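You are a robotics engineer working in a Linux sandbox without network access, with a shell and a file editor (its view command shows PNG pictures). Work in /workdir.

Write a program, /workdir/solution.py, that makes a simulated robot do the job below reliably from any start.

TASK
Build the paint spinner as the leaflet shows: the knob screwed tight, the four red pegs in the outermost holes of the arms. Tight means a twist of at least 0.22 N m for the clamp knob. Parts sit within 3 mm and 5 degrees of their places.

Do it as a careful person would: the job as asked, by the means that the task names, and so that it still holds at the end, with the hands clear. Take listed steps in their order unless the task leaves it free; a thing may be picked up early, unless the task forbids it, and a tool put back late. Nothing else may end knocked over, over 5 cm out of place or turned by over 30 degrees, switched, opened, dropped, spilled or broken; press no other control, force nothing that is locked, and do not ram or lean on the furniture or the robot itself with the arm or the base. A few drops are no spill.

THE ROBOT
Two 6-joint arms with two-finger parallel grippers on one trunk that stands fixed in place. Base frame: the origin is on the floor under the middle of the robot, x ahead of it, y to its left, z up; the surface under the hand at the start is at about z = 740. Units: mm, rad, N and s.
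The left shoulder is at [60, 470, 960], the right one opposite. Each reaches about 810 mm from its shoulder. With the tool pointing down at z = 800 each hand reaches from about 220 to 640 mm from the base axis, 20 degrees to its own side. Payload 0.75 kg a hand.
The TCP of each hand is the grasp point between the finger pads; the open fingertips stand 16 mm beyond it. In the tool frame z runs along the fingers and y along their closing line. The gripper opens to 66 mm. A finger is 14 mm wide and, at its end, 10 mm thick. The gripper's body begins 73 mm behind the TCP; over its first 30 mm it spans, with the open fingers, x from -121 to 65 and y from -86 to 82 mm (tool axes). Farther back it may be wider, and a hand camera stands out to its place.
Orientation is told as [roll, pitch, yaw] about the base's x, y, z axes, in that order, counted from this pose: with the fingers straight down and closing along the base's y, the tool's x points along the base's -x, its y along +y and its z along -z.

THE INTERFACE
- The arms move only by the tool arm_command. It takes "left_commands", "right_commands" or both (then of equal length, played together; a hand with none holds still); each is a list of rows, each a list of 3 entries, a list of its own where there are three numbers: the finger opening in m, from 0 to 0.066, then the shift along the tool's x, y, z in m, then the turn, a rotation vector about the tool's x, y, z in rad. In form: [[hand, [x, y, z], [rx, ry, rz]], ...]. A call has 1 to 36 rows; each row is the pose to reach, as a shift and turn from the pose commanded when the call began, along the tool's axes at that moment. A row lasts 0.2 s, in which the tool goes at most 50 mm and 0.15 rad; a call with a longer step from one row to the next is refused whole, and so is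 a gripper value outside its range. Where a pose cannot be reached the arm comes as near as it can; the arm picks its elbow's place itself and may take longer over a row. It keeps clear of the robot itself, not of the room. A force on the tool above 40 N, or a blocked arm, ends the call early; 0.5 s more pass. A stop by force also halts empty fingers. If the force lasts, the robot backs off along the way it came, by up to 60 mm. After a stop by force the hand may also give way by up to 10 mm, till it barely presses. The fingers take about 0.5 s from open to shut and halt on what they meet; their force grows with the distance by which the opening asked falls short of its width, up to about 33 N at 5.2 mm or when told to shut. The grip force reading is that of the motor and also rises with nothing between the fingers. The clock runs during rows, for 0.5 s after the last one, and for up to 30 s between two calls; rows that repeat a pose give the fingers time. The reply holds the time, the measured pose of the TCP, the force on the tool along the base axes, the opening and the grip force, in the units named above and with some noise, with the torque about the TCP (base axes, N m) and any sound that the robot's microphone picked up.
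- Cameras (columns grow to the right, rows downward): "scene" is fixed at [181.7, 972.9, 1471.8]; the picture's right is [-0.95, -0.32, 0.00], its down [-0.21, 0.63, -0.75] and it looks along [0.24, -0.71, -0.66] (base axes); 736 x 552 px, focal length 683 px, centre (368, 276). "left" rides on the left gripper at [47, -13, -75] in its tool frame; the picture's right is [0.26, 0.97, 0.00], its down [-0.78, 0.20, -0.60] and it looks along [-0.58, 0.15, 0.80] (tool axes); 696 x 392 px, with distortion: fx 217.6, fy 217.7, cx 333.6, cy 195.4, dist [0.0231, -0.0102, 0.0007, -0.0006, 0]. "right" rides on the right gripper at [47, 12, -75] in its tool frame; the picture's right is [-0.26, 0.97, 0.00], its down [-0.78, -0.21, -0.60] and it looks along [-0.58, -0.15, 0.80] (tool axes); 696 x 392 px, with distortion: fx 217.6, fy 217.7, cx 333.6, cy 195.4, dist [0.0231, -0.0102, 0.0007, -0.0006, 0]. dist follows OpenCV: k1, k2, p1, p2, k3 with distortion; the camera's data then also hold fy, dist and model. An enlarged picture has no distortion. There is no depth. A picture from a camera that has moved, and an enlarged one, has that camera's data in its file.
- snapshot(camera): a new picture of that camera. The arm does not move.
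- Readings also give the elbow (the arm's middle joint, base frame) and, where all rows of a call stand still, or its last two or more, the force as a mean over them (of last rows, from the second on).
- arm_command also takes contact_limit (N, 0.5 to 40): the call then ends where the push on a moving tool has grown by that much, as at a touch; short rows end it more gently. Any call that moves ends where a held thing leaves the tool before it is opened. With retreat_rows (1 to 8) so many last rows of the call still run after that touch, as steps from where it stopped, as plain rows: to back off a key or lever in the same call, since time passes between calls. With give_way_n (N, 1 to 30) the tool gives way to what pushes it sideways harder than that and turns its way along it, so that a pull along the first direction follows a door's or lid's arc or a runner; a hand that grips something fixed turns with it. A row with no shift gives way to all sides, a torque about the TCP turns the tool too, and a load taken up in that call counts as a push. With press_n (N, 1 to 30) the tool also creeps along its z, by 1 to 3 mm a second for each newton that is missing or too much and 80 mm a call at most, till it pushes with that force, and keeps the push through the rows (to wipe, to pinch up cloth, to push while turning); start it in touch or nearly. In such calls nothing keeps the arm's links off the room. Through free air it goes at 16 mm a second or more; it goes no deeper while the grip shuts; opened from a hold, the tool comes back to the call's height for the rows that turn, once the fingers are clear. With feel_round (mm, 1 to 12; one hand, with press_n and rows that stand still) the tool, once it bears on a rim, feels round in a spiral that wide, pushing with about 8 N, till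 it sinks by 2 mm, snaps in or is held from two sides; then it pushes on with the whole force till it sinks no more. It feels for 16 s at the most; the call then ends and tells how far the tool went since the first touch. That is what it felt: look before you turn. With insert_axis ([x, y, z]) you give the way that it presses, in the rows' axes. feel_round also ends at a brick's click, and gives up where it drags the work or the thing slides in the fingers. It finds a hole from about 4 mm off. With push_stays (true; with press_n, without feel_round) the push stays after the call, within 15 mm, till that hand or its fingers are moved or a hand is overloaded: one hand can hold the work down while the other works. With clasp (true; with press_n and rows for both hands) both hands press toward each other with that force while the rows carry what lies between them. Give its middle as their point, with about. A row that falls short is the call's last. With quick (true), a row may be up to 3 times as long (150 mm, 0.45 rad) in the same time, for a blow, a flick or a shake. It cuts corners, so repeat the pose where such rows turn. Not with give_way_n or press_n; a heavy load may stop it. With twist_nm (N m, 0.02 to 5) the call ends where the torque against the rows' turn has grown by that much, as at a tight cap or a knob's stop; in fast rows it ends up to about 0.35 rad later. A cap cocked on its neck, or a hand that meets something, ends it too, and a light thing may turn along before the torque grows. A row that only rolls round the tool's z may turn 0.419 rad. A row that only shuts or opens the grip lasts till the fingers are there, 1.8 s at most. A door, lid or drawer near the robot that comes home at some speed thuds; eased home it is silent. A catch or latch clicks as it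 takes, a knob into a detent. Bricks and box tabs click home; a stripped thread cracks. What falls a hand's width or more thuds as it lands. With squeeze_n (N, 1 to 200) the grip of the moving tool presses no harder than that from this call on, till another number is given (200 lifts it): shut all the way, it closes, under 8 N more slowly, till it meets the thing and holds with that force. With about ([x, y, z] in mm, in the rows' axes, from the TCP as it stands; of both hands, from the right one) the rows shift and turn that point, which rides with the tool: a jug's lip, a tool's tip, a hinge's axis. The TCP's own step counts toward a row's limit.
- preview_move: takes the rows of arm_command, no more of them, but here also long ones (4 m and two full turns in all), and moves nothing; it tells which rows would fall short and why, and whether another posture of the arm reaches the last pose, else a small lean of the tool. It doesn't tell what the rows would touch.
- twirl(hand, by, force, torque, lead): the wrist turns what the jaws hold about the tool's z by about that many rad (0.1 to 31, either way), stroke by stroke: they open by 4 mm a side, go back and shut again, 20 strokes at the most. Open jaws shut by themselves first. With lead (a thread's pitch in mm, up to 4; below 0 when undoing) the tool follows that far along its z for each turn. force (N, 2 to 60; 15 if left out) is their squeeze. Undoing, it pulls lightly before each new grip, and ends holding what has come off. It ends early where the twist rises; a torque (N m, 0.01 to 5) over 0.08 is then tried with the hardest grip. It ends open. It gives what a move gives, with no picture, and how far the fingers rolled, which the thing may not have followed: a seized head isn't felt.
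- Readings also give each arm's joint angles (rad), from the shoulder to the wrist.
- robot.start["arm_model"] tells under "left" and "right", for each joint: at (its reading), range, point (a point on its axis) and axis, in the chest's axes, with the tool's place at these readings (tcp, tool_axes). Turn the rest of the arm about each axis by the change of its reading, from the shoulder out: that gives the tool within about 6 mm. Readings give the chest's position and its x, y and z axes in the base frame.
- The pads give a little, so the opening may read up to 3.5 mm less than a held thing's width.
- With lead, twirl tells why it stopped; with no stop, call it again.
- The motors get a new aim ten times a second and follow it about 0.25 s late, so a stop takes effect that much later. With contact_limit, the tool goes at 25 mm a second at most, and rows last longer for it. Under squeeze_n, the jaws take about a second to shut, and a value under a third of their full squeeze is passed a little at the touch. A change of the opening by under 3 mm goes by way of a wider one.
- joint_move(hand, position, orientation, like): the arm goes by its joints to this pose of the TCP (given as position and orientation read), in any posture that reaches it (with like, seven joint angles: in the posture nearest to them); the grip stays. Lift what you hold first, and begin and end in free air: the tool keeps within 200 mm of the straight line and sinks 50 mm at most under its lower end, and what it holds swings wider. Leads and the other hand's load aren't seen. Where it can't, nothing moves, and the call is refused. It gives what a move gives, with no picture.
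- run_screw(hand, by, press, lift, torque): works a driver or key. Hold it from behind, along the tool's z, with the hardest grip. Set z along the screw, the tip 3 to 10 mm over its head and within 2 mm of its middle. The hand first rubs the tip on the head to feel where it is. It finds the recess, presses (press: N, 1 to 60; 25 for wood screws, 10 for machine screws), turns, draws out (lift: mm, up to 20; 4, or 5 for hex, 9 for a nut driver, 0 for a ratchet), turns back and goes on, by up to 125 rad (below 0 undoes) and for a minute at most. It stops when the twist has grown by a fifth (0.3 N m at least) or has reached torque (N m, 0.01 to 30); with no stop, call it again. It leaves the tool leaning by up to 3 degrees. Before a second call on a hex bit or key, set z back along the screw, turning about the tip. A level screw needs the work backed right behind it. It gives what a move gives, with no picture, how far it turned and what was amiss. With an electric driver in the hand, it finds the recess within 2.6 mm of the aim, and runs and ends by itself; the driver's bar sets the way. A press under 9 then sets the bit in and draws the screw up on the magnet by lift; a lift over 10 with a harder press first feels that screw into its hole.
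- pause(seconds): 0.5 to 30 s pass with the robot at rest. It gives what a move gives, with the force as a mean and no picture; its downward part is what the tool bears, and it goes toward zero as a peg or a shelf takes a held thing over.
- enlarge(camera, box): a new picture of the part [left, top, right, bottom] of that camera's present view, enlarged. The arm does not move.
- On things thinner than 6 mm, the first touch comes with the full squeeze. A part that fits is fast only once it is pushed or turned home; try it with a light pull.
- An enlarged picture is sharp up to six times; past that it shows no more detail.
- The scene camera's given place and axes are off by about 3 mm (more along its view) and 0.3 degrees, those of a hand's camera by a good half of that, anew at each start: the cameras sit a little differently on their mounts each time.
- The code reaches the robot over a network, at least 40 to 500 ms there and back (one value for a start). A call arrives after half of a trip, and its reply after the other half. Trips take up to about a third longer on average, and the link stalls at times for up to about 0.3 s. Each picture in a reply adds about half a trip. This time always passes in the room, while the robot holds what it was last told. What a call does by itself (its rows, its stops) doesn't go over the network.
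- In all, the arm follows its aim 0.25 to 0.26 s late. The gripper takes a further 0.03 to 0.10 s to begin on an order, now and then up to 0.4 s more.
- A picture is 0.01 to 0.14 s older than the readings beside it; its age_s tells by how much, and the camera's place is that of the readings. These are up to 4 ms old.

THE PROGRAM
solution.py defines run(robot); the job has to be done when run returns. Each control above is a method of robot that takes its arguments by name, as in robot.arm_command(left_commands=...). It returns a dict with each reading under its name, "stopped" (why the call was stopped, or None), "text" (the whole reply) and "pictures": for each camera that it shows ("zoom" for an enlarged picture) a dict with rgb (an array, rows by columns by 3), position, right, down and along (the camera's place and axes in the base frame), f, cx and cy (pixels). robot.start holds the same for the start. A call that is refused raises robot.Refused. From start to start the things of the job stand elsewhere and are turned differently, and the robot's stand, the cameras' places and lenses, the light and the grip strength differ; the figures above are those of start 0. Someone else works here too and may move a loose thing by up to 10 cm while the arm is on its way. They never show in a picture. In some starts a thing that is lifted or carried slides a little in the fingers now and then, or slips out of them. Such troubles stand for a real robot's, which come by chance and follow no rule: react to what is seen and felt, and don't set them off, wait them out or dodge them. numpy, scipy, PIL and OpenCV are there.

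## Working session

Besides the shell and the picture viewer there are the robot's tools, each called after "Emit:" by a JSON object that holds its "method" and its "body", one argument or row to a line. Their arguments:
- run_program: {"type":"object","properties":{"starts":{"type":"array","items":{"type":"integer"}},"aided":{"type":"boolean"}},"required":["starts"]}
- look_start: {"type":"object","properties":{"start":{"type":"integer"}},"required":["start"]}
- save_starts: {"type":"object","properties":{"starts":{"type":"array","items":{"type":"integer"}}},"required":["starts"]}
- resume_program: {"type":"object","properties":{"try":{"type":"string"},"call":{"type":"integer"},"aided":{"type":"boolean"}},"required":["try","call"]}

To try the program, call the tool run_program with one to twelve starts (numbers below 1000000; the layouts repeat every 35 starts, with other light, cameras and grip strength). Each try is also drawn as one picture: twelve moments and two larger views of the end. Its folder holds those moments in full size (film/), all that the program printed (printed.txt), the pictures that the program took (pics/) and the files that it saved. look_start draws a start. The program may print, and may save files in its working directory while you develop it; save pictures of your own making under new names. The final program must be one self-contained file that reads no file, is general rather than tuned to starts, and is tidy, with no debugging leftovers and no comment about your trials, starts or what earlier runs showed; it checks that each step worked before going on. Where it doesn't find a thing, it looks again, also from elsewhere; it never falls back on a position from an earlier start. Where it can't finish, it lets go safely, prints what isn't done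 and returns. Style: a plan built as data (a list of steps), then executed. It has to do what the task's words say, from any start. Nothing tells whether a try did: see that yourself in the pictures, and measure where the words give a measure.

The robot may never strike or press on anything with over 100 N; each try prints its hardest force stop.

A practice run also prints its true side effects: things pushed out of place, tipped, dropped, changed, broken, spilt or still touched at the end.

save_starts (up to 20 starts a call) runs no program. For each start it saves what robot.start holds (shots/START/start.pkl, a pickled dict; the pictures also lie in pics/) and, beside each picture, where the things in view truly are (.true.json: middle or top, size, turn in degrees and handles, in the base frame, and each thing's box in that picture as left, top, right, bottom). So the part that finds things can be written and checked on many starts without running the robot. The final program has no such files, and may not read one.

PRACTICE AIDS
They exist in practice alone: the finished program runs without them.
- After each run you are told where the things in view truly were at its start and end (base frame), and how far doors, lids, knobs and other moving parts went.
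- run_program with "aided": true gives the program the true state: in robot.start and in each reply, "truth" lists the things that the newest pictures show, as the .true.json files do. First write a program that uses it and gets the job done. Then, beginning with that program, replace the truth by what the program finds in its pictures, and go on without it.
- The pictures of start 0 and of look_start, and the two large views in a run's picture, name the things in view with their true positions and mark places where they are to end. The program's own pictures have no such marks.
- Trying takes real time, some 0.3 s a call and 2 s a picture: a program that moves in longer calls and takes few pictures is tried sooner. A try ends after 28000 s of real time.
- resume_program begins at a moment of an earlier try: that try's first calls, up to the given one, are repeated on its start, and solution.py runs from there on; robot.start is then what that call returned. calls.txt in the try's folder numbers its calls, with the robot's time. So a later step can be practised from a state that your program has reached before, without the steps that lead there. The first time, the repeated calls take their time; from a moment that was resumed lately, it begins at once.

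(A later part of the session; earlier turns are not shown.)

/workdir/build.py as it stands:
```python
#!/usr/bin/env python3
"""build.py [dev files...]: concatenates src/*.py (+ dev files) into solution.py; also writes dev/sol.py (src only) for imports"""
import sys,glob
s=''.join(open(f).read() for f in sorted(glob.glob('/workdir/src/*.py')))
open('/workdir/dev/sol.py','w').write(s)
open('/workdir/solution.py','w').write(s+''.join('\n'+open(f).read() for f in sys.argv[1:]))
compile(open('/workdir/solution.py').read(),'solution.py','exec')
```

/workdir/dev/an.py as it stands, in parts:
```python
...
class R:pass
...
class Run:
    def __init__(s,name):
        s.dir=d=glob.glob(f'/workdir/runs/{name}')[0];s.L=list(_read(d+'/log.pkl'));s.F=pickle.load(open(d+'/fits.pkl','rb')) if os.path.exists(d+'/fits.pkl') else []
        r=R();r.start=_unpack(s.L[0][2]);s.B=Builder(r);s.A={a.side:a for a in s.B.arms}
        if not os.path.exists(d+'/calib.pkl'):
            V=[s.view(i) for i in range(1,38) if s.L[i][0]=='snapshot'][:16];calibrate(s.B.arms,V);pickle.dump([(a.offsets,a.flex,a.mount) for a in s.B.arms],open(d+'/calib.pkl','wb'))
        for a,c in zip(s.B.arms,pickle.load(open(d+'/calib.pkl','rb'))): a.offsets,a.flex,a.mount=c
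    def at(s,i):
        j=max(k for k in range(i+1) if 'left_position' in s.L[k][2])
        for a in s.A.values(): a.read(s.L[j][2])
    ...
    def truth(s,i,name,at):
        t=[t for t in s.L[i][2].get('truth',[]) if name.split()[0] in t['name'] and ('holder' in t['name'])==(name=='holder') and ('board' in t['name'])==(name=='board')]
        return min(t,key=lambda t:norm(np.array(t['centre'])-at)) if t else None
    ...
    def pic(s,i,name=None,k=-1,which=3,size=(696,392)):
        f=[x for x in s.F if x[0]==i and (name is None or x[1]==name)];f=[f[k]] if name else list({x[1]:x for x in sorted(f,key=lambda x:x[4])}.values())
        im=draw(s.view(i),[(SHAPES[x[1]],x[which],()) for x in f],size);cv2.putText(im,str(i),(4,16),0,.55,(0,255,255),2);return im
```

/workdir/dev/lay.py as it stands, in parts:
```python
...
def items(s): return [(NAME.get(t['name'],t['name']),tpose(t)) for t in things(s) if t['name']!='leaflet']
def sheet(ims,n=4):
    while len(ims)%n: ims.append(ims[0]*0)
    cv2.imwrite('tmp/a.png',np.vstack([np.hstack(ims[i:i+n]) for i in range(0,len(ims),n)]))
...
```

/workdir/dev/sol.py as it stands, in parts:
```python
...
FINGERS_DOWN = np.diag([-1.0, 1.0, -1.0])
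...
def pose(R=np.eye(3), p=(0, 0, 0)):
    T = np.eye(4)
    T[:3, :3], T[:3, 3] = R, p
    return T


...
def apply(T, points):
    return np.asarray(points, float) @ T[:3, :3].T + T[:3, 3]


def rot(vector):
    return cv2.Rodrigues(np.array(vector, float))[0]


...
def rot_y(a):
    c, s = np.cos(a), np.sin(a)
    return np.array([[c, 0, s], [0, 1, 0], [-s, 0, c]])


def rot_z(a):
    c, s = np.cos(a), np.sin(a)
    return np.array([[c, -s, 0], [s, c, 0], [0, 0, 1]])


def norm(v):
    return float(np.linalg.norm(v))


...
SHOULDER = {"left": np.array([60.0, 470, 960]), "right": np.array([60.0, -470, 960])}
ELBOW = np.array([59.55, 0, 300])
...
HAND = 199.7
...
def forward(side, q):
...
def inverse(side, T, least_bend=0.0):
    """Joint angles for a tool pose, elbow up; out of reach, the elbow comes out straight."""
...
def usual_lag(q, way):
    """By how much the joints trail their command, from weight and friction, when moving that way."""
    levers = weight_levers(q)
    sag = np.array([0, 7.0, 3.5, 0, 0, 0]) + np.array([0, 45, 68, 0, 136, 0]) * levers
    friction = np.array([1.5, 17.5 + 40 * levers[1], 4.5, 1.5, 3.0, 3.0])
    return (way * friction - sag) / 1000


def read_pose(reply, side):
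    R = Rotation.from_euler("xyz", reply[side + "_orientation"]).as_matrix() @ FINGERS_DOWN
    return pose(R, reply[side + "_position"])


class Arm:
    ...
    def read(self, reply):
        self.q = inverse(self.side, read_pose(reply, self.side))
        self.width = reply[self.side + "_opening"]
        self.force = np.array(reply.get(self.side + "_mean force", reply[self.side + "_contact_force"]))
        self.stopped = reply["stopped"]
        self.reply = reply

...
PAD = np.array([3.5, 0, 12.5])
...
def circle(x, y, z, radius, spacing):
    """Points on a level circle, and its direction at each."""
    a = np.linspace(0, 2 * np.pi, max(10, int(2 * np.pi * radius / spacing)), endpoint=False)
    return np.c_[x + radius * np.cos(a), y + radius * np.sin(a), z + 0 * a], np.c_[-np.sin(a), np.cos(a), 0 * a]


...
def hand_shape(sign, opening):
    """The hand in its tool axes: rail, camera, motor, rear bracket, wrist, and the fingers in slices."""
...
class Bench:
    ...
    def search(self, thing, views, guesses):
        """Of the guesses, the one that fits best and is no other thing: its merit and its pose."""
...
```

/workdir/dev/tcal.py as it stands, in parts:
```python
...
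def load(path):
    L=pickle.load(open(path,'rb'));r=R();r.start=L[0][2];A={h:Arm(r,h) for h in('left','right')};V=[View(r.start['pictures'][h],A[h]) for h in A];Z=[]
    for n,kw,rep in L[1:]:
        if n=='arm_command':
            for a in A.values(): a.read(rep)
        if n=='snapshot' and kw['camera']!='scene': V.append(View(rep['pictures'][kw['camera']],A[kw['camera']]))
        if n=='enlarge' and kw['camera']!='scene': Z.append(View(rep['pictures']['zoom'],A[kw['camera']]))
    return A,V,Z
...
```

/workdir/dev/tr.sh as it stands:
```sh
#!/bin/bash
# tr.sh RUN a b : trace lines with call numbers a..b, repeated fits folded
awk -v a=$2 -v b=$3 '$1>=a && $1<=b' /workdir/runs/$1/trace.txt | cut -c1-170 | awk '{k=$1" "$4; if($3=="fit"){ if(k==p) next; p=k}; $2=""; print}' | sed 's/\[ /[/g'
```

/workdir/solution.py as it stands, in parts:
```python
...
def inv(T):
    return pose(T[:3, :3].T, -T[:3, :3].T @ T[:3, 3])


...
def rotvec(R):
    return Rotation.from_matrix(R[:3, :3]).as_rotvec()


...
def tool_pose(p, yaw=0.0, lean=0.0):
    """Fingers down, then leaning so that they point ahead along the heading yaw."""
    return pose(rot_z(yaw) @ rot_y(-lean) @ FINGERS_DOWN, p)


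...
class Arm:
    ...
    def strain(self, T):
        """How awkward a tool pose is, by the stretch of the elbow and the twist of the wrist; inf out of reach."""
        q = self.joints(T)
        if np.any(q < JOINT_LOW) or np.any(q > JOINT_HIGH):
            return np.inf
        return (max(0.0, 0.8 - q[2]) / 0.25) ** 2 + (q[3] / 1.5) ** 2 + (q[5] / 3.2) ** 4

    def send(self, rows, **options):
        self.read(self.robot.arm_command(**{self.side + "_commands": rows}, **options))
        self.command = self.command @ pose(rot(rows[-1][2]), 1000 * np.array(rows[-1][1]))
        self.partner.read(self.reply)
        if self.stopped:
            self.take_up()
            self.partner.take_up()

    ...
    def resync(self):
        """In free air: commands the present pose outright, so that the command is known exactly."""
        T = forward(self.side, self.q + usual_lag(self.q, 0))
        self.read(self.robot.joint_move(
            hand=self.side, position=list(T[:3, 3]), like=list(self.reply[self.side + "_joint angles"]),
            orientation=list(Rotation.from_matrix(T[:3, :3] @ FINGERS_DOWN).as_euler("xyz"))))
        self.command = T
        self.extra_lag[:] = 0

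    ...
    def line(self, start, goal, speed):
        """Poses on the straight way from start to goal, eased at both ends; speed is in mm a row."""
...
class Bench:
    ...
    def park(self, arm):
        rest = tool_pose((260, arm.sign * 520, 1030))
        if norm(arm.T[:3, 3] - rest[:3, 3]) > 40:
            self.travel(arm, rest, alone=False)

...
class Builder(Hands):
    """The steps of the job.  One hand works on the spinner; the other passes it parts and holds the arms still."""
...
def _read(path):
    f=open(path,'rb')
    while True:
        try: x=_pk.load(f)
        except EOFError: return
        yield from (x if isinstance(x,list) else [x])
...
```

View /workdir/tmp/a.png

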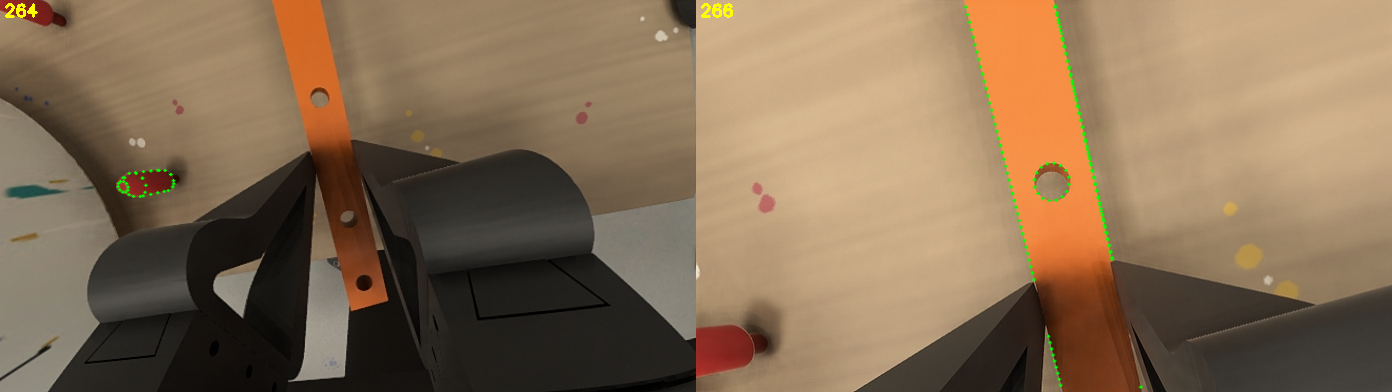

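```bash
cd /workdir/dev && cat > texts.py <<'E'
from an import *
import collections,re
np.set_printoptions(precision=2,suppress=True,linewidth=200)
for d in sorted(glob.glob('/workdir/runs/'+sys.argv[1])):
    C=collections.defaultdict(list)
    for i,(n,k,x) in enumerate(_read(d+'/log.pkl')) if 0 else enumerate(__import__('an')._read(d+'/log.pkl')):
        if n in('arm_command','joint_move'):
            for l in x['text'].splitlines():
                if not l.startswith(('time','left_','right_','chest','left j','right j')) and 'torque' not in l: C[re.sub(r'[-\d.]+','#',l)[:150]].append(i)
    print(d[-11:])
    for l,v in C.items(): print('   ',l,v[:8])
E
python3 texts.py '028_*' 2>&1 | cut -c1-230
cat > /workdir/tmp/probe.py <<'E'

def run(robot):
    import pickle
    b=Builder(robot);out=[];rng=np.random.default_rng(1)
    for a in b.arms: b.park(a)
    while len(out)<700:
        a=b.arms[len(out)%2]
        T=tool_pose((rng.uniform(200,400),rng.uniform(-300,300),rng.uniform(755,980)),rng.uniform(-3.14,3.14),rng.uniform(-.76,.76))
        if not a.strain(T)<3: continue
        rows=[]
        for P in (a.line(a.T,T,400)):
            D=inv(a.command)@P;rows.append([0.066,list(D[:3,3]/1000),list(rotvec(D))])
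        rows=rows[3::4][-8:]+rows[-1:]
        r=robot.preview_move(**{a.side+'_commands':rows});out.append((a.side,T,len(rows),r['text']))
    pickle.dump(out,open('probe.pkl','wb'))
E
cd /workdir && ./build.py tmp/probe.py && tail -3 solution.py | cut -c1-80
```

```text
/028_start0
    stopped in row # (left hand): the held thing left the tool; the commanded pose is now the measured one [244]
028_start10
    right hand out of reach, approached as far as the arm can: row # (row #: the arm would meet the robot's body; short by # mm and # rad) [335, 336, 337, 370, 375, 380, 385, 390]
    stops so far: # [524, 525, 526, 527, 529, 531, 532, 533]
    stopped in row # (right hand): the arm was blocked; the commanded pose is now the measured one [524]
028_start15
028_start17
    right hand out of reach, approached as far as the arm can: row # (row #: the arm would meet the robot's body; short by # mm and # rad) [265, 267, 273, 274, 275, 276, 277, 278]
    heard: thud [293]
    right hand out of reach, approached as far as the arm can: row # (row #: the arm is stretched; short by # mm and # rad) [295, 317]
    right hand out of reach, approached as far as the arm can: row # (row #: joint # at its end (# is at the shoulder); short by # mm and # rad) [298, 301, 342]
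/028_start3
/028_start5
/028_start6
/028_start7
/028_start8
/028_start9
        rows=rows[3::4][-8:]+rows[-1:]
        r=robot.preview_move(**{a.side+'_commands':rows});out.append((a.side,T,l
    pickle.dump(out,open('probe.pkl','wb'))
```

Emit:
{"method": "run_program", "body": {
  "starts": [0]
}}

```text
start 0: the program ran to its end; ended at 112 s after 702 calls; force stops 0; side effects: none; picture: runs/029_start0/film.png
truly, at the start (base frame, mm): spinner foot middle [351.0, 153.0, 777.0], turned 6.0 degrees; splash bowl middle [455.0, 456.0, 788.0], turned 16.0 degrees; ball bearing middle [421.0, -148.0, 751.0], turned -161.0 degrees; spinner hub middle [310.0, -215.0, 772.0], turned 97.0 degrees; blue spinner arm middle [468.0, 30.0, 752.0], turned 175.0 degrees; orange spinner arm middle [495.0, -312.0, 752.0], turned -3.0 degrees; carrier peg middle [485.0, 169.0, 766.0], turned 154.0 degrees; carrier peg middle [590.0, -44.0, 766.0], turned -94.0 degrees; carrier peg middle [314.0, -14.0, 766.0], turned 11.0 degrees; carrier peg middle [610.0, 87.0, 766.0], turned -25.0 degrees; clamp knob middle [605.0, -177.0, 755.0], turned 69.0 degrees; spinner board middle [441.0, 133.0, 743.0], turned -91.0 degrees; peg holder middle [541.0, -159.0, 753.0], turned -91.0 degrees; spinner leaflet middle [747.0, 127.0, 873.0], turned -89.0 degrees
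truly, at the end (base frame, mm): spinner foot middle [351.0, 153.0, 777.0], turned 6.0 degrees; splash bowl middle [455.0, 456.0, 788.0], turned 16.0 degrees; ball bearing middle [421.0, -148.0, 751.0], turned -161.0 degrees; spinner hub middle [310.0, -215.0, 772.0], turned 97.0 degrees; blue spinner arm middle [468.0, 30.0, 752.0], turned 175.0 degrees; orange spinner arm middle [495.0, -312.0, 752.0], turned -3.0 degrees; carrier peg middle [485.0, 169.0, 766.0], turned 154.0 degrees; carrier peg middle [590.0, -44.0, 766.0], turned -94.0 degrees; carrier peg middle [314.0, -14.0, 766.0], turned 11.0 degrees; carrier peg middle [610.0, 87.0, 766.0], turned -25.0 degrees; clamp knob middle [605.0, -177.0, 755.0], turned 69.0 degrees; teal t-shirt middle [300.0, -695.0, 762.0]
```

```bash
cd /workdir/dev && cat > /workdir/tmp/p1.py <<'E'
import sys;sys.path.insert(0,'/workdir/dev')
from an import *
import re,collections
P=pickle.load(open('/workdir/runs/029_start0/probe.pkl','rb'))
print(collections.Counter(re.sub(r'[-\d.]+','#',p[3])[:130] for p in P).most_common(6))
print([p[3] for p in P if 'body' in p[3]][:2])
E
python3 /workdir/tmp/p1.py | cut -c1-1500
```

```text
[('every row is in reach', 581), ('right hand would fall short: row #, # (row #: joint # at its end (# is at the shoulder); short by # mm and # rad; another posture ', 31), ('left hand would fall short: row #, # (row #: joint # at its end (# is at the shoulder); short by # mm and # rad; another posture o', 25), ("left hand would fall short: row #, # (row #: the arm would meet the robot's body; short by # mm and # rad; no clear posture reache", 14), ("right hand would fall short: row #, # (row #: the arm would meet the robot's body; short by # mm and # rad; no clear posture reach", 12), ('left hand would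 fall short: row # (row #: joint # at its end (# is at the shoulder); short by # mm and # rad; another posture of t', 8)]
["left hand would fall short: row 2, 3 (row 2: the arm would meet the robot's body; short by 11.0 mm and 0.017 rad; no clear posture reaches the last pose from here; it does with the tool turned by [-0.175, 0.175, 0.07] rad about the base axes)", "left hand would fall short: row 5, 6, 7 (row 5: the arm would meet the robot's body; short by 34.0 mm and 0.192 rad; no clear posture reaches the last pose from here)"]
```

```bash
cd /workdir/dev && cat > /workdir/tmp/p1.py <<'E'
import sys;sys.path.insert(0,'/workdir/dev')
from an import *
import re,collections
np.set_printoptions(precision=2,suppress=True,linewidth=200)
P=pickle.load(open('/workdir/runs/029_start0/probe.pkl','rb'))
rows=[]
for side,T,n,t in P:
    m=re.match(r'\w+ hand would fall short: row ([\d, ]+) ',t);last=bool(m) and int(m.group(1).split(',')[-1])==n
    if m and (not last or 'body' not in t): continue
    q=inverse(side,T);R=rot_z(q[0])@rot_y(q[1]);el=SHOULDER[side]+R@ELBOW;w=T[:3,3]-HAND*T[:3,2]
    fore=np.linspace(el,w,20);k=np.hypot(*fore[:,:2].T).argmin()
    H=apply(T,hand_shape(1 if side=='left' else -1,66).skin);H=H[H[:,2]<1300];j=np.hypot(*H[:,:2].T).argmin()
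    rows.append((bool(m),np.hypot(*fore[k,:2]),*fore[k],np.hypot(*H[j,:2]),*H[j],*w))
A=np.array(rows,float);bad=A[:,0]>0
print(bad.sum(),len(A))
np.set_printoptions(precision=0)
print(A[bad][np.argsort(-A[bad,1])][:14])
print(A[~bad][np.argsort(A[~bad,1])][:14])
print(A[~bad][np.argsort(A[~bad,5])][:6])
J=[(p[0],inverse(p[0],p[1]),p[3]) for p in P if 'joint' in p[3]]
print(collections.Counter(re.search(r'joint \d',j[2]).group(0) for j in J))
np.set_printoptions(precision=2)
for j in J[:6]: print(j[0],j[1],j[2][:150])
r=Run('028_start0');print(r.L[0][2]['arm_model']['left'])
E
python3 /workdir/tmp/p1.py | cut -c1-1500
```

```text
37 618
[[   1.  383.  231.  305.  982.  277.  148.  234.  870.  231.  305.  982.]
 [   1.  347.  212. -275.  967.  254.  185. -174.  849.  212. -275.  967.]
 [   1.  342.  218. -263.  975.  214.  128. -172.  874.  218. -263.  975.]
 [   1.  308.  221.  214.  966.  225.  152.  166.  856.  221.  214.  966.]
 [   1.  307.  160. -262.  972.  220.  117. -187.  869.  160. -262.  972.]
 [   1.  306.  255. -170. 1056.  172.  156.  -71.  931.  315.  -78.  966.]
 [   1.  306.  260. -162. 1057.  164.  157.  -47.  954.  314.  -78.  980.]
 [   1.  298.  209. -213.  970.  212.  148. -152.  843.  209. -213.  970.]
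 [   1.  298.  220.  202.  985.  236.  176.  158. 1009.  220.  202.  985.]
 [   1.  296.  251.  157.  984.  202.  144.  143.  871.  251.  157.  984.]
 [   1.  292.  240.  166.  971.  151.  119.   94.  894.  240.  166.  971.]
 [   1.  267.  196.  182. 1007.  175.  146.   96.  886.  196.  182. 1007.]
 [   1.  257.  234.  107. 1020.  158.  156.   30.  938.  303.  -38.  952.]
 [   1.  248.  215. -125. 1036.  155.  131.  -84.  910.  215. -125. 1036.]]
[[   0.   99.   99.   -8. 1112.   45.   44.    8. 1106.  100.    7. 1107.]
 [   0.  115.  104.   49. 1142.   57.   56.   13. 1149.  104.   49. 1142.]
 [   0.  115.  114.  -14. 1084.   68.   54.   42. 1068.  119.   30. 1068.]
 [   0.  119.  100.  -64. 1011.   62.   54.  -30.  888.  100.  -64. 1011.]
 [   0.  123.  121.   20. 1060.   80.   64.  -48. 1043.  129.  -37. 1035.]
 [   0.  127.  126.   13. 1096.   68.   64.  -23. 1084.  130.  -17. 1086.]
 [   0.  131.  129.   22. 1101.   88.   88.   -4.  983.  144.  -71. 1085.]
 [   0.  136.  133.  -28. 1038.  139.  115.   77. 1025.  156.  112. 1023.]
 [   0.  137.  135.  -23. 1128.   69.   50.   47. 1019.  148.   54. 1117.]
 [   0.  144.  140.  -33. 1127.   95.   95.   -2. 1133.  151.   28. 1113.]
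 [   0.  147.  144.   31. 1030.   91.   91.    1. 1032.  144.   31. 1030.]
 [   0.  148.  145.   30. 1027.   82.   79.   22. 1029.  145.   30. 1027.]
 [   0.  150.  149.   22. 1154.  100.  100.   12. 1160.  155.   -9. 1148.]
 [   0.  151.  149.  -26. 1108.  114.  108.   37. 1103.  167.   66. 1094.]]
[[   0.   99.   99.   -8. 1112.   45.   44.    8. 1106.  100.    7. 1107.]
 [   0.  115.  104.   49. 1142.   57.   56.   13. 1149.  104.   49. 1142.]
 [   0.  119.  100.  -64. 1011.   62.   54.  -30.  888.  100.  -64. 1011.]
 [   0.  127.  126.   13. 1096.   68.   64.  -23. 1084.  130.  -17. 1086.]
 [   0.  115.  114.  -14. 1084.   68.   54.   42. 1068.  119.   30. 1068.]
 [   0.  137.  135.  -23. 1128.   69.   50.   47. 1019.  148.   54. 1117.]]
Counter({'joint 6': 81})
left [-0.77  0.2   2.44  0.47  0.27  2.26] left hand would fall short: row 6, 7 (row 6: joint 6 at its end (1 is at the shoulder); short by 8.0 mm and 0.646 rad; another posture of the arm reac
right [ 0.92  0.23  2.1  -0.48  0.63 -1.89] right hand would fall short: row 7, 8 (row 7: joint 6 at its end (1 is at the shoulder); short by 8.0 mm and 0.995 rad; another posture of the arm rea
left [-1.28  0.63  1.6   0.5   0.85  1.56] left hand would fall short: row 7, 8 (row 7: joint 6 at its end (1 is at the shoulder); short by 15.0 mm and 1.379 rad; another posture of the arm rea
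right [ 1.25  0.67  1.44  0.    1.04 -2.73] right hand would fall short: row 5, 6 (row 5: joint 6 at its end (1 is at the shoulder); short by 16.0 mm and 0.803 rad; no clear posture reaches the 
left [-1.18  0.71  1.59  1.11  0.42  1.62] left hand would fall short: row 5, 6, 7 (row 5: joint 6 at its end (1 is at the shoulder); short by 25.0 mm and 1.204 rad; another posture of the arm 
right [ 1.09  0.28  1.96 -0.24  0.51 -2.66] right hand would fall short: row 5, 6 (row 5: joint 6 at its end (1 is at the shoulder); short by 10.0 mm and 0.489 rad; another posture of the arm re
{'at': [0.75171, 0.31905, 0.0, 1.4591, 0.00035, 1.37776, 0.74875], 'range': [[-3.05433, 3.05433], [-1.81514, 1.22173], [0.0, 0.0], [0.03491, 3.10669], [-3.05433, 3.05433], [-1.8326, 2.19911], [-3.05433, 3.05433]], 'point': [[60.0, 470.0, -48.0], [60.0, 470.0, 0.0], [60.0, 470.0, 0.0], [170.1, 367.1, 266.2], [313.0, 233.5, 225.0], [384.5, 166.7, 204.4], [383.4, 167.6, 99.7]], 'axis': [[0.0, 0.0, -1.0], [0.6828, 0.7306, 0.0], [0.0, 0.0, 0.0], [0.6828, 0.7306, 0.0], [-0.7149, 0.6682, 0.2058], [0.6828, 0.7306, -0.0004], [0.0107, -0.0094, 0.9999]], 'slides': [False, False, False, False, False, False, False], 'tcp': [382.5, 168.5, 4.7], 'tool_axes': [[-0.9999, 0.002, 0.0099], [0.0021, 1.0, 0.0094], [-0.0099, 0.0094, -0.9999]]}
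```

```bash
cd /workdir/dev && cat > /workdir/tmp/p1.py <<'E'
import sys;sys.path.insert(0,'/workdir/dev')
from an import *
import re,collections
P=pickle.load(open('/workdir/runs/029_start0/probe.pkl','rb'))
D=[]
for side,T,n,t in P:
    m=re.match(r'\w+ hand would fall short: row ([\d, ]+) ',t);last=bool(m) and int(m.group(1).split(',')[-1])==n
    if m and (not last or 'body' not in t): continue
    H=apply(T,hand_shape(1 if side=='left' else -1,66).skin);D.append((bool(m),side,T,H))
im=np.full((2*330,3*500,3),255,np.uint8)
def px(p,k): return (int(250+p[1]*0.6)+500*(k%3),int(300-(p[0]-20)*1.0)+330*(k//3))
for bad in (1,0):
  for b,s,T,H in D:
    if b==bad:
        for p in H[H[:,0]<300]:
            k=int((p[2]-780)//40)
            if 0<=k<6 and abs(p[1])<400: cv2.circle(im,px(p,k),2,(0,0,255) if b else (0,160,0),-1)
for k in range(6):
    cv2.putText(im,'z %d'%(780+40*k),(500*(k%3)+5,330*(k//3)+320),0,.5,(0,0,0))
    for x in (100,150,200): cv2.line(im,px((x,-400),k),px((x,400),k),(200,200,200))
cv2.imwrite('/workdir/tmp/a.png',im)
E
python3 /workdir/tmp/p1.py
```

```text
(no output)
```

View /workdir/tmp/a.png

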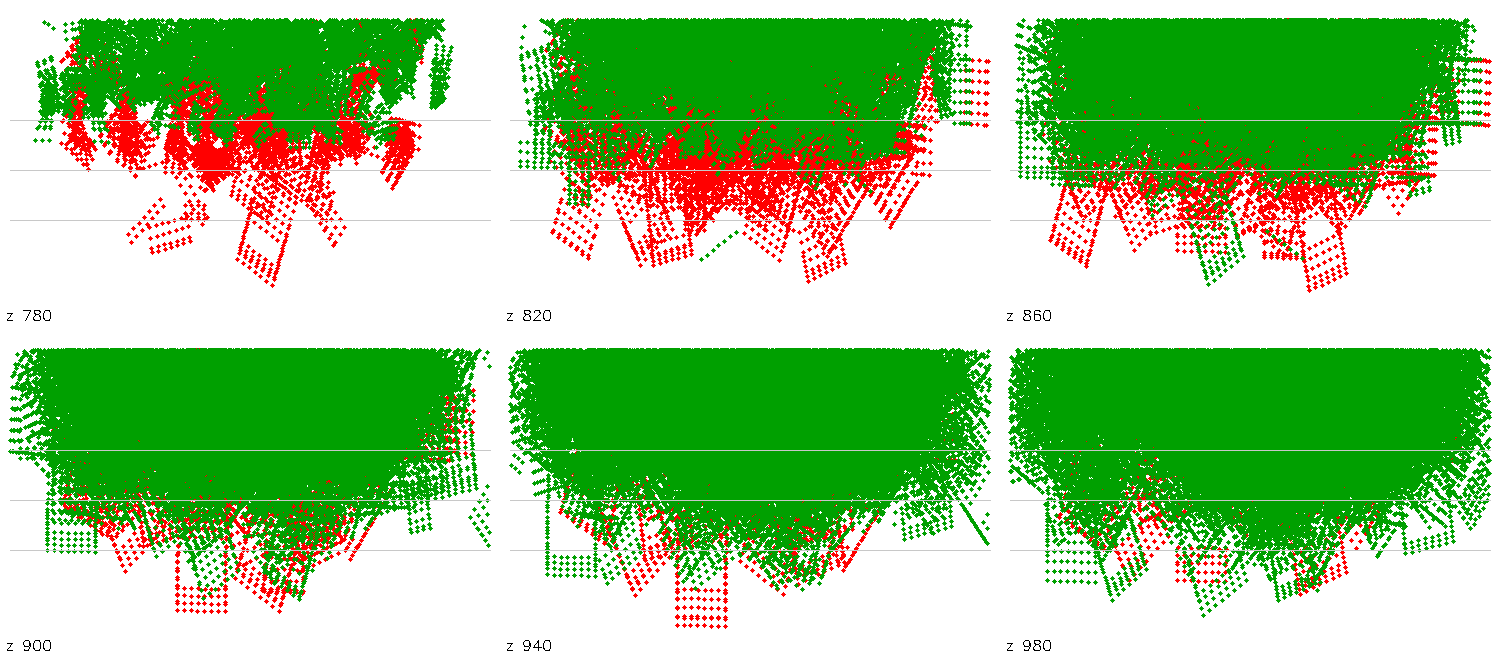

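```bash
cd /workdir/dev && cat > /workdir/tmp/p1.py <<'E'
import sys;sys.path.insert(0,'/workdir/dev')
from an import *
import re,collections
P=pickle.load(open('/workdir/runs/029_start0/probe.pkl','rb'))
D=[]
for side,T,n,t in P:
    m=re.match(r'\w+ hand would fall short: row ([\d, ]+) ',t);last=bool(m) and int(m.group(1).split(',')[-1])==n
    if m and (not last or 'body' not in t): continue
    D.append((bool(m),side,T))
def gap(side,T,x,z):
    H=apply(T,hand_shape(1 if side=='left' else -1,66).skin);d=H[:,[0,2]]-(x,z);return (np.linalg.norm(np.maximum(d,0),axis=1)+np.minimum(d.max(1),0)).min()
bad=np.array([d[0] for d in D])
for x,z in ((150,860),(150,840),(130,840),(130,820),(150,880)):
    g=np.array([gap(*d[1:],x,z) for d in D]);print(x,z,np.sort(g[bad])[::-1][:5],np.sort(g[~bad])[:8])
for name,I in(('028_start17',(265,267,273,279,263)),('028_start10',(335,336,337,370,390))):
    r=Run(name)
    for i in I:
        r.at(i);a=r.A['right'];T=forward('right',a.q);H=apply(T,hand_shape(-1,66).skin);print(i,T[:3,3],T[:3,2],gap('right',T,150,860),H[H[:,0].argmin()],a.q, r.A['left'].T[:3,3])
E
python3 /workdir/tmp/p1.py
```

```text
150 860 [55.4 50.3 21.9  9.3  7.8] [-23.6 -10.5  -7.5  -5.8  -4.1  -0.6   1.6   2.3]
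150 840 [55.4 50.3 24.8 18.8 14.9] [-11.   -4.4   5.8   8.8  10.8  11.5  11.7  12. ]
130 840 [75.4 70.3 44.8 33.9 33.2] [-3.6 10.7 14.2 15.4 18.8 20.1 25.  26.3]
130 820 [75.4 70.3 45.3 43.3 41.4] [ 9.  21.6 31.5 32.2 34.2 34.3 37.9 39. ]
150 880 [50.3 48.4 19.9  2.9  2.5] [-29.9 -25.8 -21.1 -14.8 -14.  -11.8  -9.4  -8.6]
265 [324.8  -3.9 797.4] [ 0.4 -0.  -0.9] 12.235739707671295 [156.2 -30.  876. ] [ 1.2  0.8  1.4 -0.5  0.9 -1.6] [ 263.4  518.8 1030.8]
267 [325.8  -3.  800.3] [ 0.4 -0.  -0.9] 11.818846865383179 [155.8 -29.7 875.4] [ 1.2  0.8  1.4 -0.5  0.9 -1.6] [ 263.4  518.8 1030.8]
273 [324.3  -4.4 802. ] [ 0.4 -0.  -0.9] 10.337283052272234 [154.6  30.5 874.3] [ 1.2  0.8  1.4 -0.5  1.  -1.6] [ 263.4  518.9 1030.6]
279 [325.4  -2.1 802. ] [ 0.4 -0.  -0.9] 6.917800839371083 [151.8  14.  871.7] [ 1.2  0.8  1.4 -0.5  1.  -1.8] [ 263.4  518.9 1030.5]
263 [323.4  -3.9 810.5] [ 0.4 -0.  -0.9] 17.227091803141867 [155.3 -30.7 889.9] [ 1.2  0.7  1.4 -0.5  1.  -1.6] [ 263.4  518.8 1030.8]
335 [271.5 172.  821.8] [ 0.4  0.5 -0.8] 7.760300282822072 [121.8  69.3 981.4] [ 1.3  1.   0.9 -0.5  0.7  2.4] [340.2 266.1 849.9]
336 [271.9 171.3 820.9] [ 0.4  0.5 -0.8] 7.973645534555828 [122.7  69.5 981.5] [ 1.3  1.   0.9 -0.5  0.7  2.4] [340.1 266.2 849.8]
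337 [273.  171.7 820.5] [ 0.4  0.5 -0.8] 9.154936610869214 [123.3  68.6 979.9] [ 1.3  1.   0.9 -0.5  0.7  2.4] [340.  266.3 849.7]
370 [273.7 177.4 822.6] [ 0.4  0.5 -0.8] 10.006889635196728 [122.6  69.3 977.2] [ 1.3  1.   0.9 -0.5  0.7  2.4] [341.3 264.9 852.2]
390 [274.9 178.3 821.8] [ 0.4  0.5 -0.8] 11.188850214214142 [123.7  69.2 975.7] [ 1.3  1.   0.9 -0.5  0.7  2.4] [341.8 264.7 852.8]
```

```bash
cd /workdir/dev && python3 - <<'E'
from an import *
np.set_printoptions(precision=2,suppress=True,linewidth=200)
r=Run('028_start8')
for i in range(561,581):
    n,k,x=r.L[i]
    t=r.truth(i,'peg',np.array([291,-155,766])) if x.get('truth') else None
    if n=='arm_command':
        r.at(i);s='left' if 'left_commands' in k else 'right';a=r.A[s];rows=k[s+'_commands']
        print(i,len(rows),a.q,apply(a.T,PAD).round(1),a.force,a.width,t and (t['centre'],t['tilt']))
    else: print(i,n,t and (t['centre'],t['tilt']))
sheet([r.pic(i) for i in (562,564)],2)
E
./tr.sh 028_start3 0 9999 | grep "survey\|take peg\|TROUBLE\|seat peg\|check_seated bowl" | cut -c1-420 | tail -12; head -2 ../runs/028_start3/trace.txt | tail -1
```

```text
561 3 [-1.22  1.05  0.71  0.02  0.96  0.07] [ 292.5 -163.4  810.4] [-2.3  3.8  0.8] 33.6 ([292.0, -156.0, 766.0], 0)
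562 enlarge ([292.0, -156.0, 766.0], 0)
563 3 [-1.21  1.1   0.69  0.02  0.93  0.07] [ 295.7 -164.1  788.4] [-3.2  8.8  1.7] 33.6 ([292.0, -156.0, 766.0], 0)
564 enlarge ([292.0, -156.0, 766.0], 0)
565 3 [-1.21  1.11  0.7   0.02  0.9   0.07] [ 294.6 -164.5  776. ] [ 1.4 -2.6  2.5] 33.6 ([292.0, -156.0, 766.0], 0)
566 2 [-1.21  1.11  0.71  0.01  0.9   0.07] [ 293.3 -164.5  775.8] [ 2.7 -6.2 -2.3] 33.6 ([292.0, -156.0, 766.0], 0)
567 2 [-1.22  1.11  0.72  0.02  0.89  0.07] [ 292.4 -164.3  774.1] [  4.9 -13.4  -3. ] 33.6 ([292.0, -156.0, 766.0], 0)
568 2 [-1.22  1.11  0.72  0.02  0.89  0.07] [ 292.3 -163.7  773.9] [ 2.5 -8.1 -2.8] 33.6 ([292.0, -156.0, 766.0], 0)
569 3 [-1.21  1.11  0.73  0.01  0.87  0.08] [ 293.9 -162.8  769.2] [ 0.7 -3.4  2. ] 33.6 ([292.0, -156.0, 766.0], 0)
570 2 [-1.21  1.12  0.7   0.02  0.89  0.08] [ 296.6 -165.7  774.2] [-4.  11.9  1.7] 33.6 ([292.0, -156.0, 766.0], 0)
571 2 [-1.21  1.13  0.67  0.02  0.91  0.07] [ 298.2 -169.7  781.5] [-3.8  9.  -0.7] 33.6 ([292.0, -156.0, 766.0], 0)
572 2 [-1.21  1.12  0.67  0.02  0.9   0.07] [ 298.4 -169.6  781. ] [ 0.61 -2.68 -0.22] 0.2 ([316.0, -135.0, 754.0], 90)
573 2 [-1.21  1.12  0.66  0.02  0.91  0.08] [ 298.7 -170.7  783.7] [-2.8  7.6 -0.9] 0.2 ([316.0, -135.0, 754.0], 90)
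574 2 [-1.21  1.12  0.67  0.02  0.9   0.08] [ 299.3 -170.7  784.4] [-0.25  0.12 -0.74] 34.2 ([316.0, -135.0, 754.0], 90)
575 9 [-1.21  1.08  0.58  0.03  1.02  0.06] [ 302.7 -173.7  837.9] [-0.7  1.8 -3.1] 34.2 ([316.0, -135.0, 754.0], 90)
576 4 [-1.22  1.06  0.52  0.05  1.1   0.03] [ 300.4 -174.1  864.5] [ 0.02  1.   -3.04] 34.2 ([316.0, -135.0, 754.0], 90)
577 2 [-1.22  1.06  0.52  0.05  1.1   0.03] [ 300.4 -174.   865.1] [ 0.46 -0.36 -2.7 ] 34.2 ([316.0, -135.0, 754.0], 90)
578 snapshot ([316.0, -135.0, 754.0], 90)
579 7 [-1.22  1.06  0.66  0.04  0.99  0.04] [ 296.9 -168.6  824.3] [ 1.5 -4.1  2.1] 34.2 ([316.0, -135.0, 754.0], 90)
580 enlarge ([316.0, -135.0, 754.0], 90)
39  survey cpu 67 board[451. 200. 744.] holder[557. -90. 746.] foot[543. 241. 747.] bowl[401. 518. 746.] blue arm[429. -29. 746.] orange arm[478. -91. 746.] hub[3
95  check_seated bowl[384. 241. 769.] bowl(0, 0, 22)
568  take peg[563. 126. 745.] l0/0.15(0.1)@[563. 126.]
583  seat peg(-92, 0, 1) l0/0.15(0.1)@[478. 232.]
604  take peg[522. 49. 745.] l0/0.30(0.7)@[522. 49.]
620  seat peg(92, 0, 1) l0/0.30(0.7)@[293. 246.]
640  TROUBLE the peg is out of reach
640  TROUBLE the peg is out of reach
640  TROUBLE the peg is out of reach
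640  TROUBLE the peg is out of reach
  39  111  survey cpu 67 board[451. 200. 744.] holder[557. -90. 746.] foot[543. 241. 747.] bowl[401. 518. 746.] blue arm[429. -29. 746.] orange arm[478. -91. 746.] hub[ 324. -108.  746.] knob[363.  15. 746.] bearing[ 409. -307.  741.] peg[ 619. -160.  746.] peg[522.  49. 745.] peg[563. 126. 745.] leaflet[638. 200. 738.] peg[627.   2. 745.]
```

View /workdir/tmp/a.png

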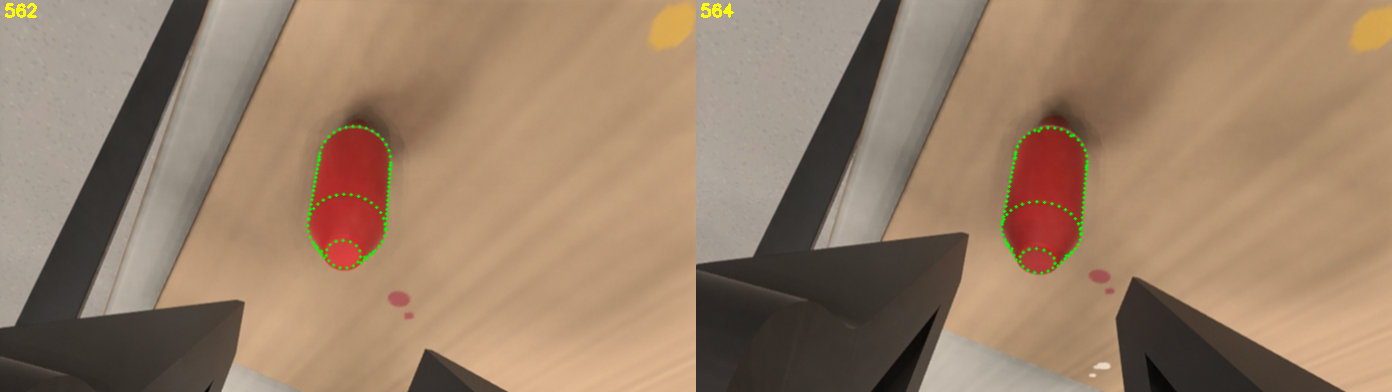

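```bash
cd /workdir/dev && cat > lag.py <<'E'
from an import *
def lags(r,side):
    a=r.A[side];a.read(r.L[0][2]);C=forward(side,a.q);out=[];prev=a.q
    for i,(n,k,x) in enumerate(r.L):
        if n=='arm_command':
            a.read(x)
            if side+'_commands' in k:
                row=k[side+'_commands'][-1];C=C@pose(rot(row[2]),1000*np.array(row[1]))
                if not x['stopped']: out.append((i,a.q,inverse(side,C),a.q-prev,a.force,C[:3,3]-forward(side,a.q)[:3,3]))
            if x['stopped']: C=forward(side,a.q)
            prev=a.q
    return out
if __name__=='__main__':
    np.set_printoptions(precision=0,suppress=True,linewidth=200)
    r=Run(sys.argv[1]);O=lags(r,sys.argv[2])
    for i,q,c,dq,F,d in O:
        if int(sys.argv[3])<=i<=int(sys.argv[4]): print(i,'moved',1000*dq,'cmd-q-sag',1000*(c-q-usual_lag(q,0)),F)
    for lo in range(0,len(r.L),60):
        s=[1000*(c-q-usual_lag(q,np.sign(dq))) for i,q,c,dq,F,d in O if lo<=i<lo+60 and abs(dq[1:3]).min()>0.03]
        if s: print(lo,len(s),np.median(s,0))
E
python3 lag.py 028_start8 left 559 575
```

```text
559 moved [ 0. -0.  2. -0. -2.  0.] cmd-q-sag [ -4.  11.  20. -14.  -1.   9.] [ 1. -2.  2.]
561 moved [  2.  33.  37.   0. -67.   1.] cmd-q-sag [  2.  10.  20. -14.  -2.   9.] [-2.  4.  1.]
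563 moved [  4.  46. -17.   0. -25.   5.] cmd-q-sag [ -1.  13.   3. -16.   4.   6.] [-3.  9.  2.]
565 moved [ -2.  16.  12.  -1. -30.  -5.] cmd-q-sag [ -6.   4.  40. -19. -16.  12.] [ 1. -3.  2.]
566 moved [-0. -1.  3. -7. -0.  6.] cmd-q-sag [ -6. -37.  43. -15. -20.   8.] [ 3. -6. -2.]
567 moved [ -3.  -3.  13.   7. -12.  -7.] cmd-q-sag [ -4. -40.  35. -23. -12.  14.] [  5. -13.  -3.]
568 moved [ 0. -1.  3.  0.  0.  0.] cmd-q-sag [  2. -42.  37. -24. -13.  15.] [ 2. -8. -3.]
569 moved [  5.   4.  10. -11. -16.  11.] cmd-q-sag [ -2.   7.  31. -16.  -8.   7.] [ 1. -3.  2.]
570 moved [  0.  10. -36.  10.  21.  -1.] cmd-q-sag [ -8.  -3.  39.  -8. -17.  -4.] [-4. 12.  2.]
571 moved [ -1.   4. -29.   4.  13.  -3.] cmd-q-sag [ -1. -21.  48. -15. -18.   8.] [-4.  9. -1.]
572 moved [ 0. -2.  6. -0. -6.  0.] cmd-q-sag [ -1. -20.  42. -14. -12.   7.] [ 1. -3. -0.]
573 moved [  0.   1. -10.  -0.   6.   0.] cmd-q-sag [ -2. -18.  29. -10. -11.   4.] [-3.  8. -1.]
574 moved [ 1. -3.  4. -1. -3.  1.] cmd-q-sag [ -3. -15.  25. -10.  -8.   3.] [-0.  0. -1.]
575 moved [ -0. -47. -84.  15. 118. -13.] cmd-q-sag [ -2. -49.  47. -17. -20.   8.] [-1.  2. -3.]
0 12 [-4. -1. -0. 12.  5. -9.]
60 4 [ -5.  -3.  -4.  13.   3. -13.]
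120 6 [ 1.  0.  9.  4. -6. -2.]
180 5 [-2.  2. -1.  9.  0. -7.]
240 4 [-1. -0.  3.  9.  2. -7.]
300 5 [-1. -0.  1.  8.  2. -7.]
360 4 [ 0. -0.  5.  4. -3. -3.]
480 4 [-1.  5.  1.  2.  0.  5.]
540 7 [ -2. -12.  16. -10.   1.   5.]
600 15 [ -6.   7. -18.  14.   6.  -2.]
660 13 [ -4.   7. -11.   1.   2.   2.]
720 13 [ -7.   6. -15.  16.   6.  -2.]
780 14 [ -9.   9. -12.  13.   4.  -6.]
```

```bash
cd /workdir/dev && grep -l "joint_move" ../runs/*/calls.txt | head; grep -n "resync" -r ../src ../dev/*.py | grep -v sol.py | cut -c1-160 | head; python3 - <<'E'
from lag import *
np.set_printoptions(precision=0,suppress=True,linewidth=200)
for name in ('028_start6','028_start5'):
  r=Run(name)
  for side in('left','right'):
    O=lags(r,side);print(name,side,[i for i,x in enumerate(r.L) if x[2].get('stopped')])
    for lo in range(0,len(r.L),100):
        s=[1000*(c-q-usual_lag(q,np.sign(dq))) for i,q,c,dq,F,d in O if lo<=i<lo+100 and abs(dq[1:3]).min()>0.03]
        if s: print(lo,len(s),np.median(s,0),np.std(s,0))
E
```

```text
../runs/006_start0/calls.txt
../runs/017_start22/calls.txt
../runs/018_start22/calls.txt
../runs/019_start22/calls.txt
../runs/020_start22/calls.txt
../runs/021_start22/calls.txt
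../runs/022_start22/calls.txt
../runs/023_start22/calls.txt
../runs/024_start22/calls.txt
../src/b_arm.py:109:    def resync(self):
../dev/arm0.py:54:    def resync(s):
../dev/exp_p6.py:5:        L.opening=50;L.resync();L.move(tool_pose((300,300,930),-.7,.25))
../dev/exp_p6.py:14:                L.move(G,3,free=False);L.settle(shifted(G,-UP*4));L.send([[0,[0,0,0],[0,0,0]]]*4,press_n=4,feel_round=3,insert_axis=list(L.c
028_start6 left [557, 564, 571, 577]
0 16 [-2.  0. -0. 12.  3. -7.] [ 8. 14.  6. 10.  5. 10.]
100 6 [-0. -1.  4.  4. -3. -0.] [ 6. 14. 11.  9.  4.  7.]
200 7 [-2. -1.  3. 11.  2. -9.] [ 5. 11.  8.  8.  4.  6.]
300 9 [-2. -1.  0.  3.  1. -3.] [ 8.  2. 13.  9.  5.  9.]
400 5 [-1. -1.  7.  6. -0. -2.] [2. 3. 6. 2. 7. 3.]
500 3 [ 2.  6. -1.  2.  6.  0.] [ 1. 15.  3.  4.  4.  2.]
600 11 [-1.  3. -0.  2.  2.  1.] [ 2. 19.  9.  4.  5.  5.]
700 4 [-3.  6. -2. -1.  2.  0.] [ 4. 15.  8.  8.  2.  7.]
028_start6 right [557, 564, 571, 577]
0 11 [  4.   4.  -5. -12.   7.   7.] [ 9. 10.  4.  7.  5.  9.]
100 4 [  1.   7.   0. -11.   3.   0.] [11. 17.  7.  8.  4. 12.]
200 4 [ 1.  5.  2. -2. -1.  2.] [13. 18. 11. 10.  5. 11.]
300 6 [ 3. 10.  2. -9.  2.  4.] [ 9. 20. 11. 11.  2. 12.]
400 3 [ 3.  3.  2.  4.  2. -5.] [1. 2. 2. 1. 3. 2.]
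500 2 [ 16.   5. -10. -18.  10.  21.] [16.  3. 14. 12.  1. 12.]
028_start5 left [533, 541, 549, 557]
0 17 [-3.  0. -0. 15.  3. -8.] [15. 15.  7. 12.  5. 13.]
100 7 [-0. -2.  7. 12. -3. -4.] [ 8. 15. 10. 10.  2. 11.]
200 7 [-3. -1.  2. 15. -0. -4.] [ 9. 17. 15. 10.  3. 12.]
300 8 [-1. -1.  6. 10. -3. -1.] [ 8. 14. 11.  8.  6.  9.]
500 3 [ 1.  9. -1. -3.  2.  8.] [ 0. 21.  5.  7.  3.  4.]
600 6 [-1.  7. -4.  1.  1.  1.] [12. 17. 17. 16.  3. 15.]
700 8 [-0. -4. 11. -6. -6.  4.] [ 2.  6. 13.  3.  7.  4.]
800 9 [-3.  5. -8. -3.  4.  1.] [12.  7. 21. 14. 13. 13.]
900 16 [-3.  8. -4.  4.  5.  2.] [ 7.  9. 12. 10.  6. 10.]
028_start5 right [533, 541, 549, 557]
0 8 [ 0.  2. -0. -4.  2.  3.] [ 6. 12.  5.  8.  5.  8.]
100 1 [  1.   3. -14.  -4.   1.  -0.] [0. 0. 0. 0. 0. 0.]
200 6 [ 0. -1.  5.  1. -3.  1.] [ 6.  2. 14. 11.  5.  9.]
300 5 [ 1. -0. -1. -8. -5.  1.] [ 8.  9.  8.  6.  6. 10.]
400 3 [ -0.  -1.   1.  14.   5. -14.] [1. 3. 3. 1. 1. 1.]
500 2 [ 14.   6.  -8. -18.   7.  18.] [17.  2. 10. 11.  7. 15.]
600 6 [ 3. 11. -1. -7.  4. -3.] [12. 15. 14. 12.  4. 16.]
800 5 [ 2.  7. -8. -7.  7. -1.] [13.  3.  8. 15.  5. 15.]
900 4 [ 14.   9.  -7. -11.   4.  14.] [13. 10. 15. 16.  4. 15.]
```

```bash
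cd /workdir/dev && python3 - <<'E'
from an import *
import an
np.set_printoptions(precision=0,suppress=True,linewidth=200)
for name in('018_start22','023_start22','024_start22'):
    if not os.path.exists(f'/workdir/runs/{name}/log.pkl'): continue
    L=list(an._read(f'/workdir/runs/{name}/log.pkl'));C={};Q={};S={'left':[],'right':[]}
    for i,(n,k,x) in enumerate(L):
        if 'left_position' not in x: continue
        q={s:inverse(s,read_pose(x,s)) for s in S}
        if n=='joint_move':
            s=k['hand'];C[s]=pose(Rotation.from_euler('xyz',k['orientation']).as_matrix()@FINGERS_DOWN,k['position'])
            print(name,i,s,'moved',1000*(q[s]-Q[s]),'left',1000*(inverse(s,C[s])-q[s]-usual_lag(q[s],0)),round(x['time_s']-t,1),[l for l in x['text'].splitlines() if not l.startswith(('time','left_','right_','chest','left j','right j'))])
        elif n=='arm_command':
            for s in list(C):
                if s+'_commands' in k:
                    row=k[s+'_commands'][-1];C[s]=C[s]@pose(rot(row[2]),1000*np.array(row[1]));dq=q[s]-Q[s]
                    if not x['stopped']: S[s].append(np.where(abs(dq)>.02,1000*(inverse(s,C[s])-q[s]-usual_lag(q[s],np.sign(dq))),np.nan))
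            if x['stopped']: C={}
        Q=q;t=x['time_s']
    for s in S:
        if S[s]: print(s,len(S[s]),np.nanmedian(S[s],0),np.nanstd(S[s],0))
E
```

```text
018_start22 205 left moved [-3.  4.  0.  5. -1.  1.] left [-0. -2. -0.  0.  0. -0.] 0.1 []
018_start22 206 right moved [-0.  0. -1.  0.  0. -0.] left [-1.  1.  1.  1.  1. -1.] 1.1 []
left 61 [ -2. -17.  -2.   3.  -4.  -1.] [11. 41. 71.  9. 39. 21.]
023_start22 205 left moved [-3.  4.  0.  5. -1.  1.] left [-0. -2. -0.  0.  0. -0.] 0.1 []
023_start22 206 right moved [-0.  0. -1.  0.  0. -0.] left [-1.  1.  1.  1.  1. -1.] 1.1 []
left 167 [ -1. -17.  -2.  nan  -1.  -1.] [ 2.  4.  7. nan  5.  7.]
right 63 [  1. -16.  -4.   3.   2.  -2.] [ 2.  3.  4. 10.  4.  8.]
024_start22 1 left moved [ 0. -1. -1. -0. -0.  0.] left [ 0.  0.  1. -1. -1.  0.] 4.0 []
024_start22 46 left moved [-0. -1. -1. -0.  1. -2.] left [ 0.  1.  1.  0. -1.  2.] 1.1 []
left 96 [ -3. -12.  -6.  -0.   3.   0.] [ 1.  2.  4.  8.  3. 11.]<stdin>:21: RuntimeWarning: All-NaN slice encountered
numpy/lib/_nanfunctions_impl.py:2015: RuntimeWarning: Degrees of freedom <= 0 for slice.
  var = nanvar(a, axis=axis, dtype=dtype, out=out, ddof=ddof,
```

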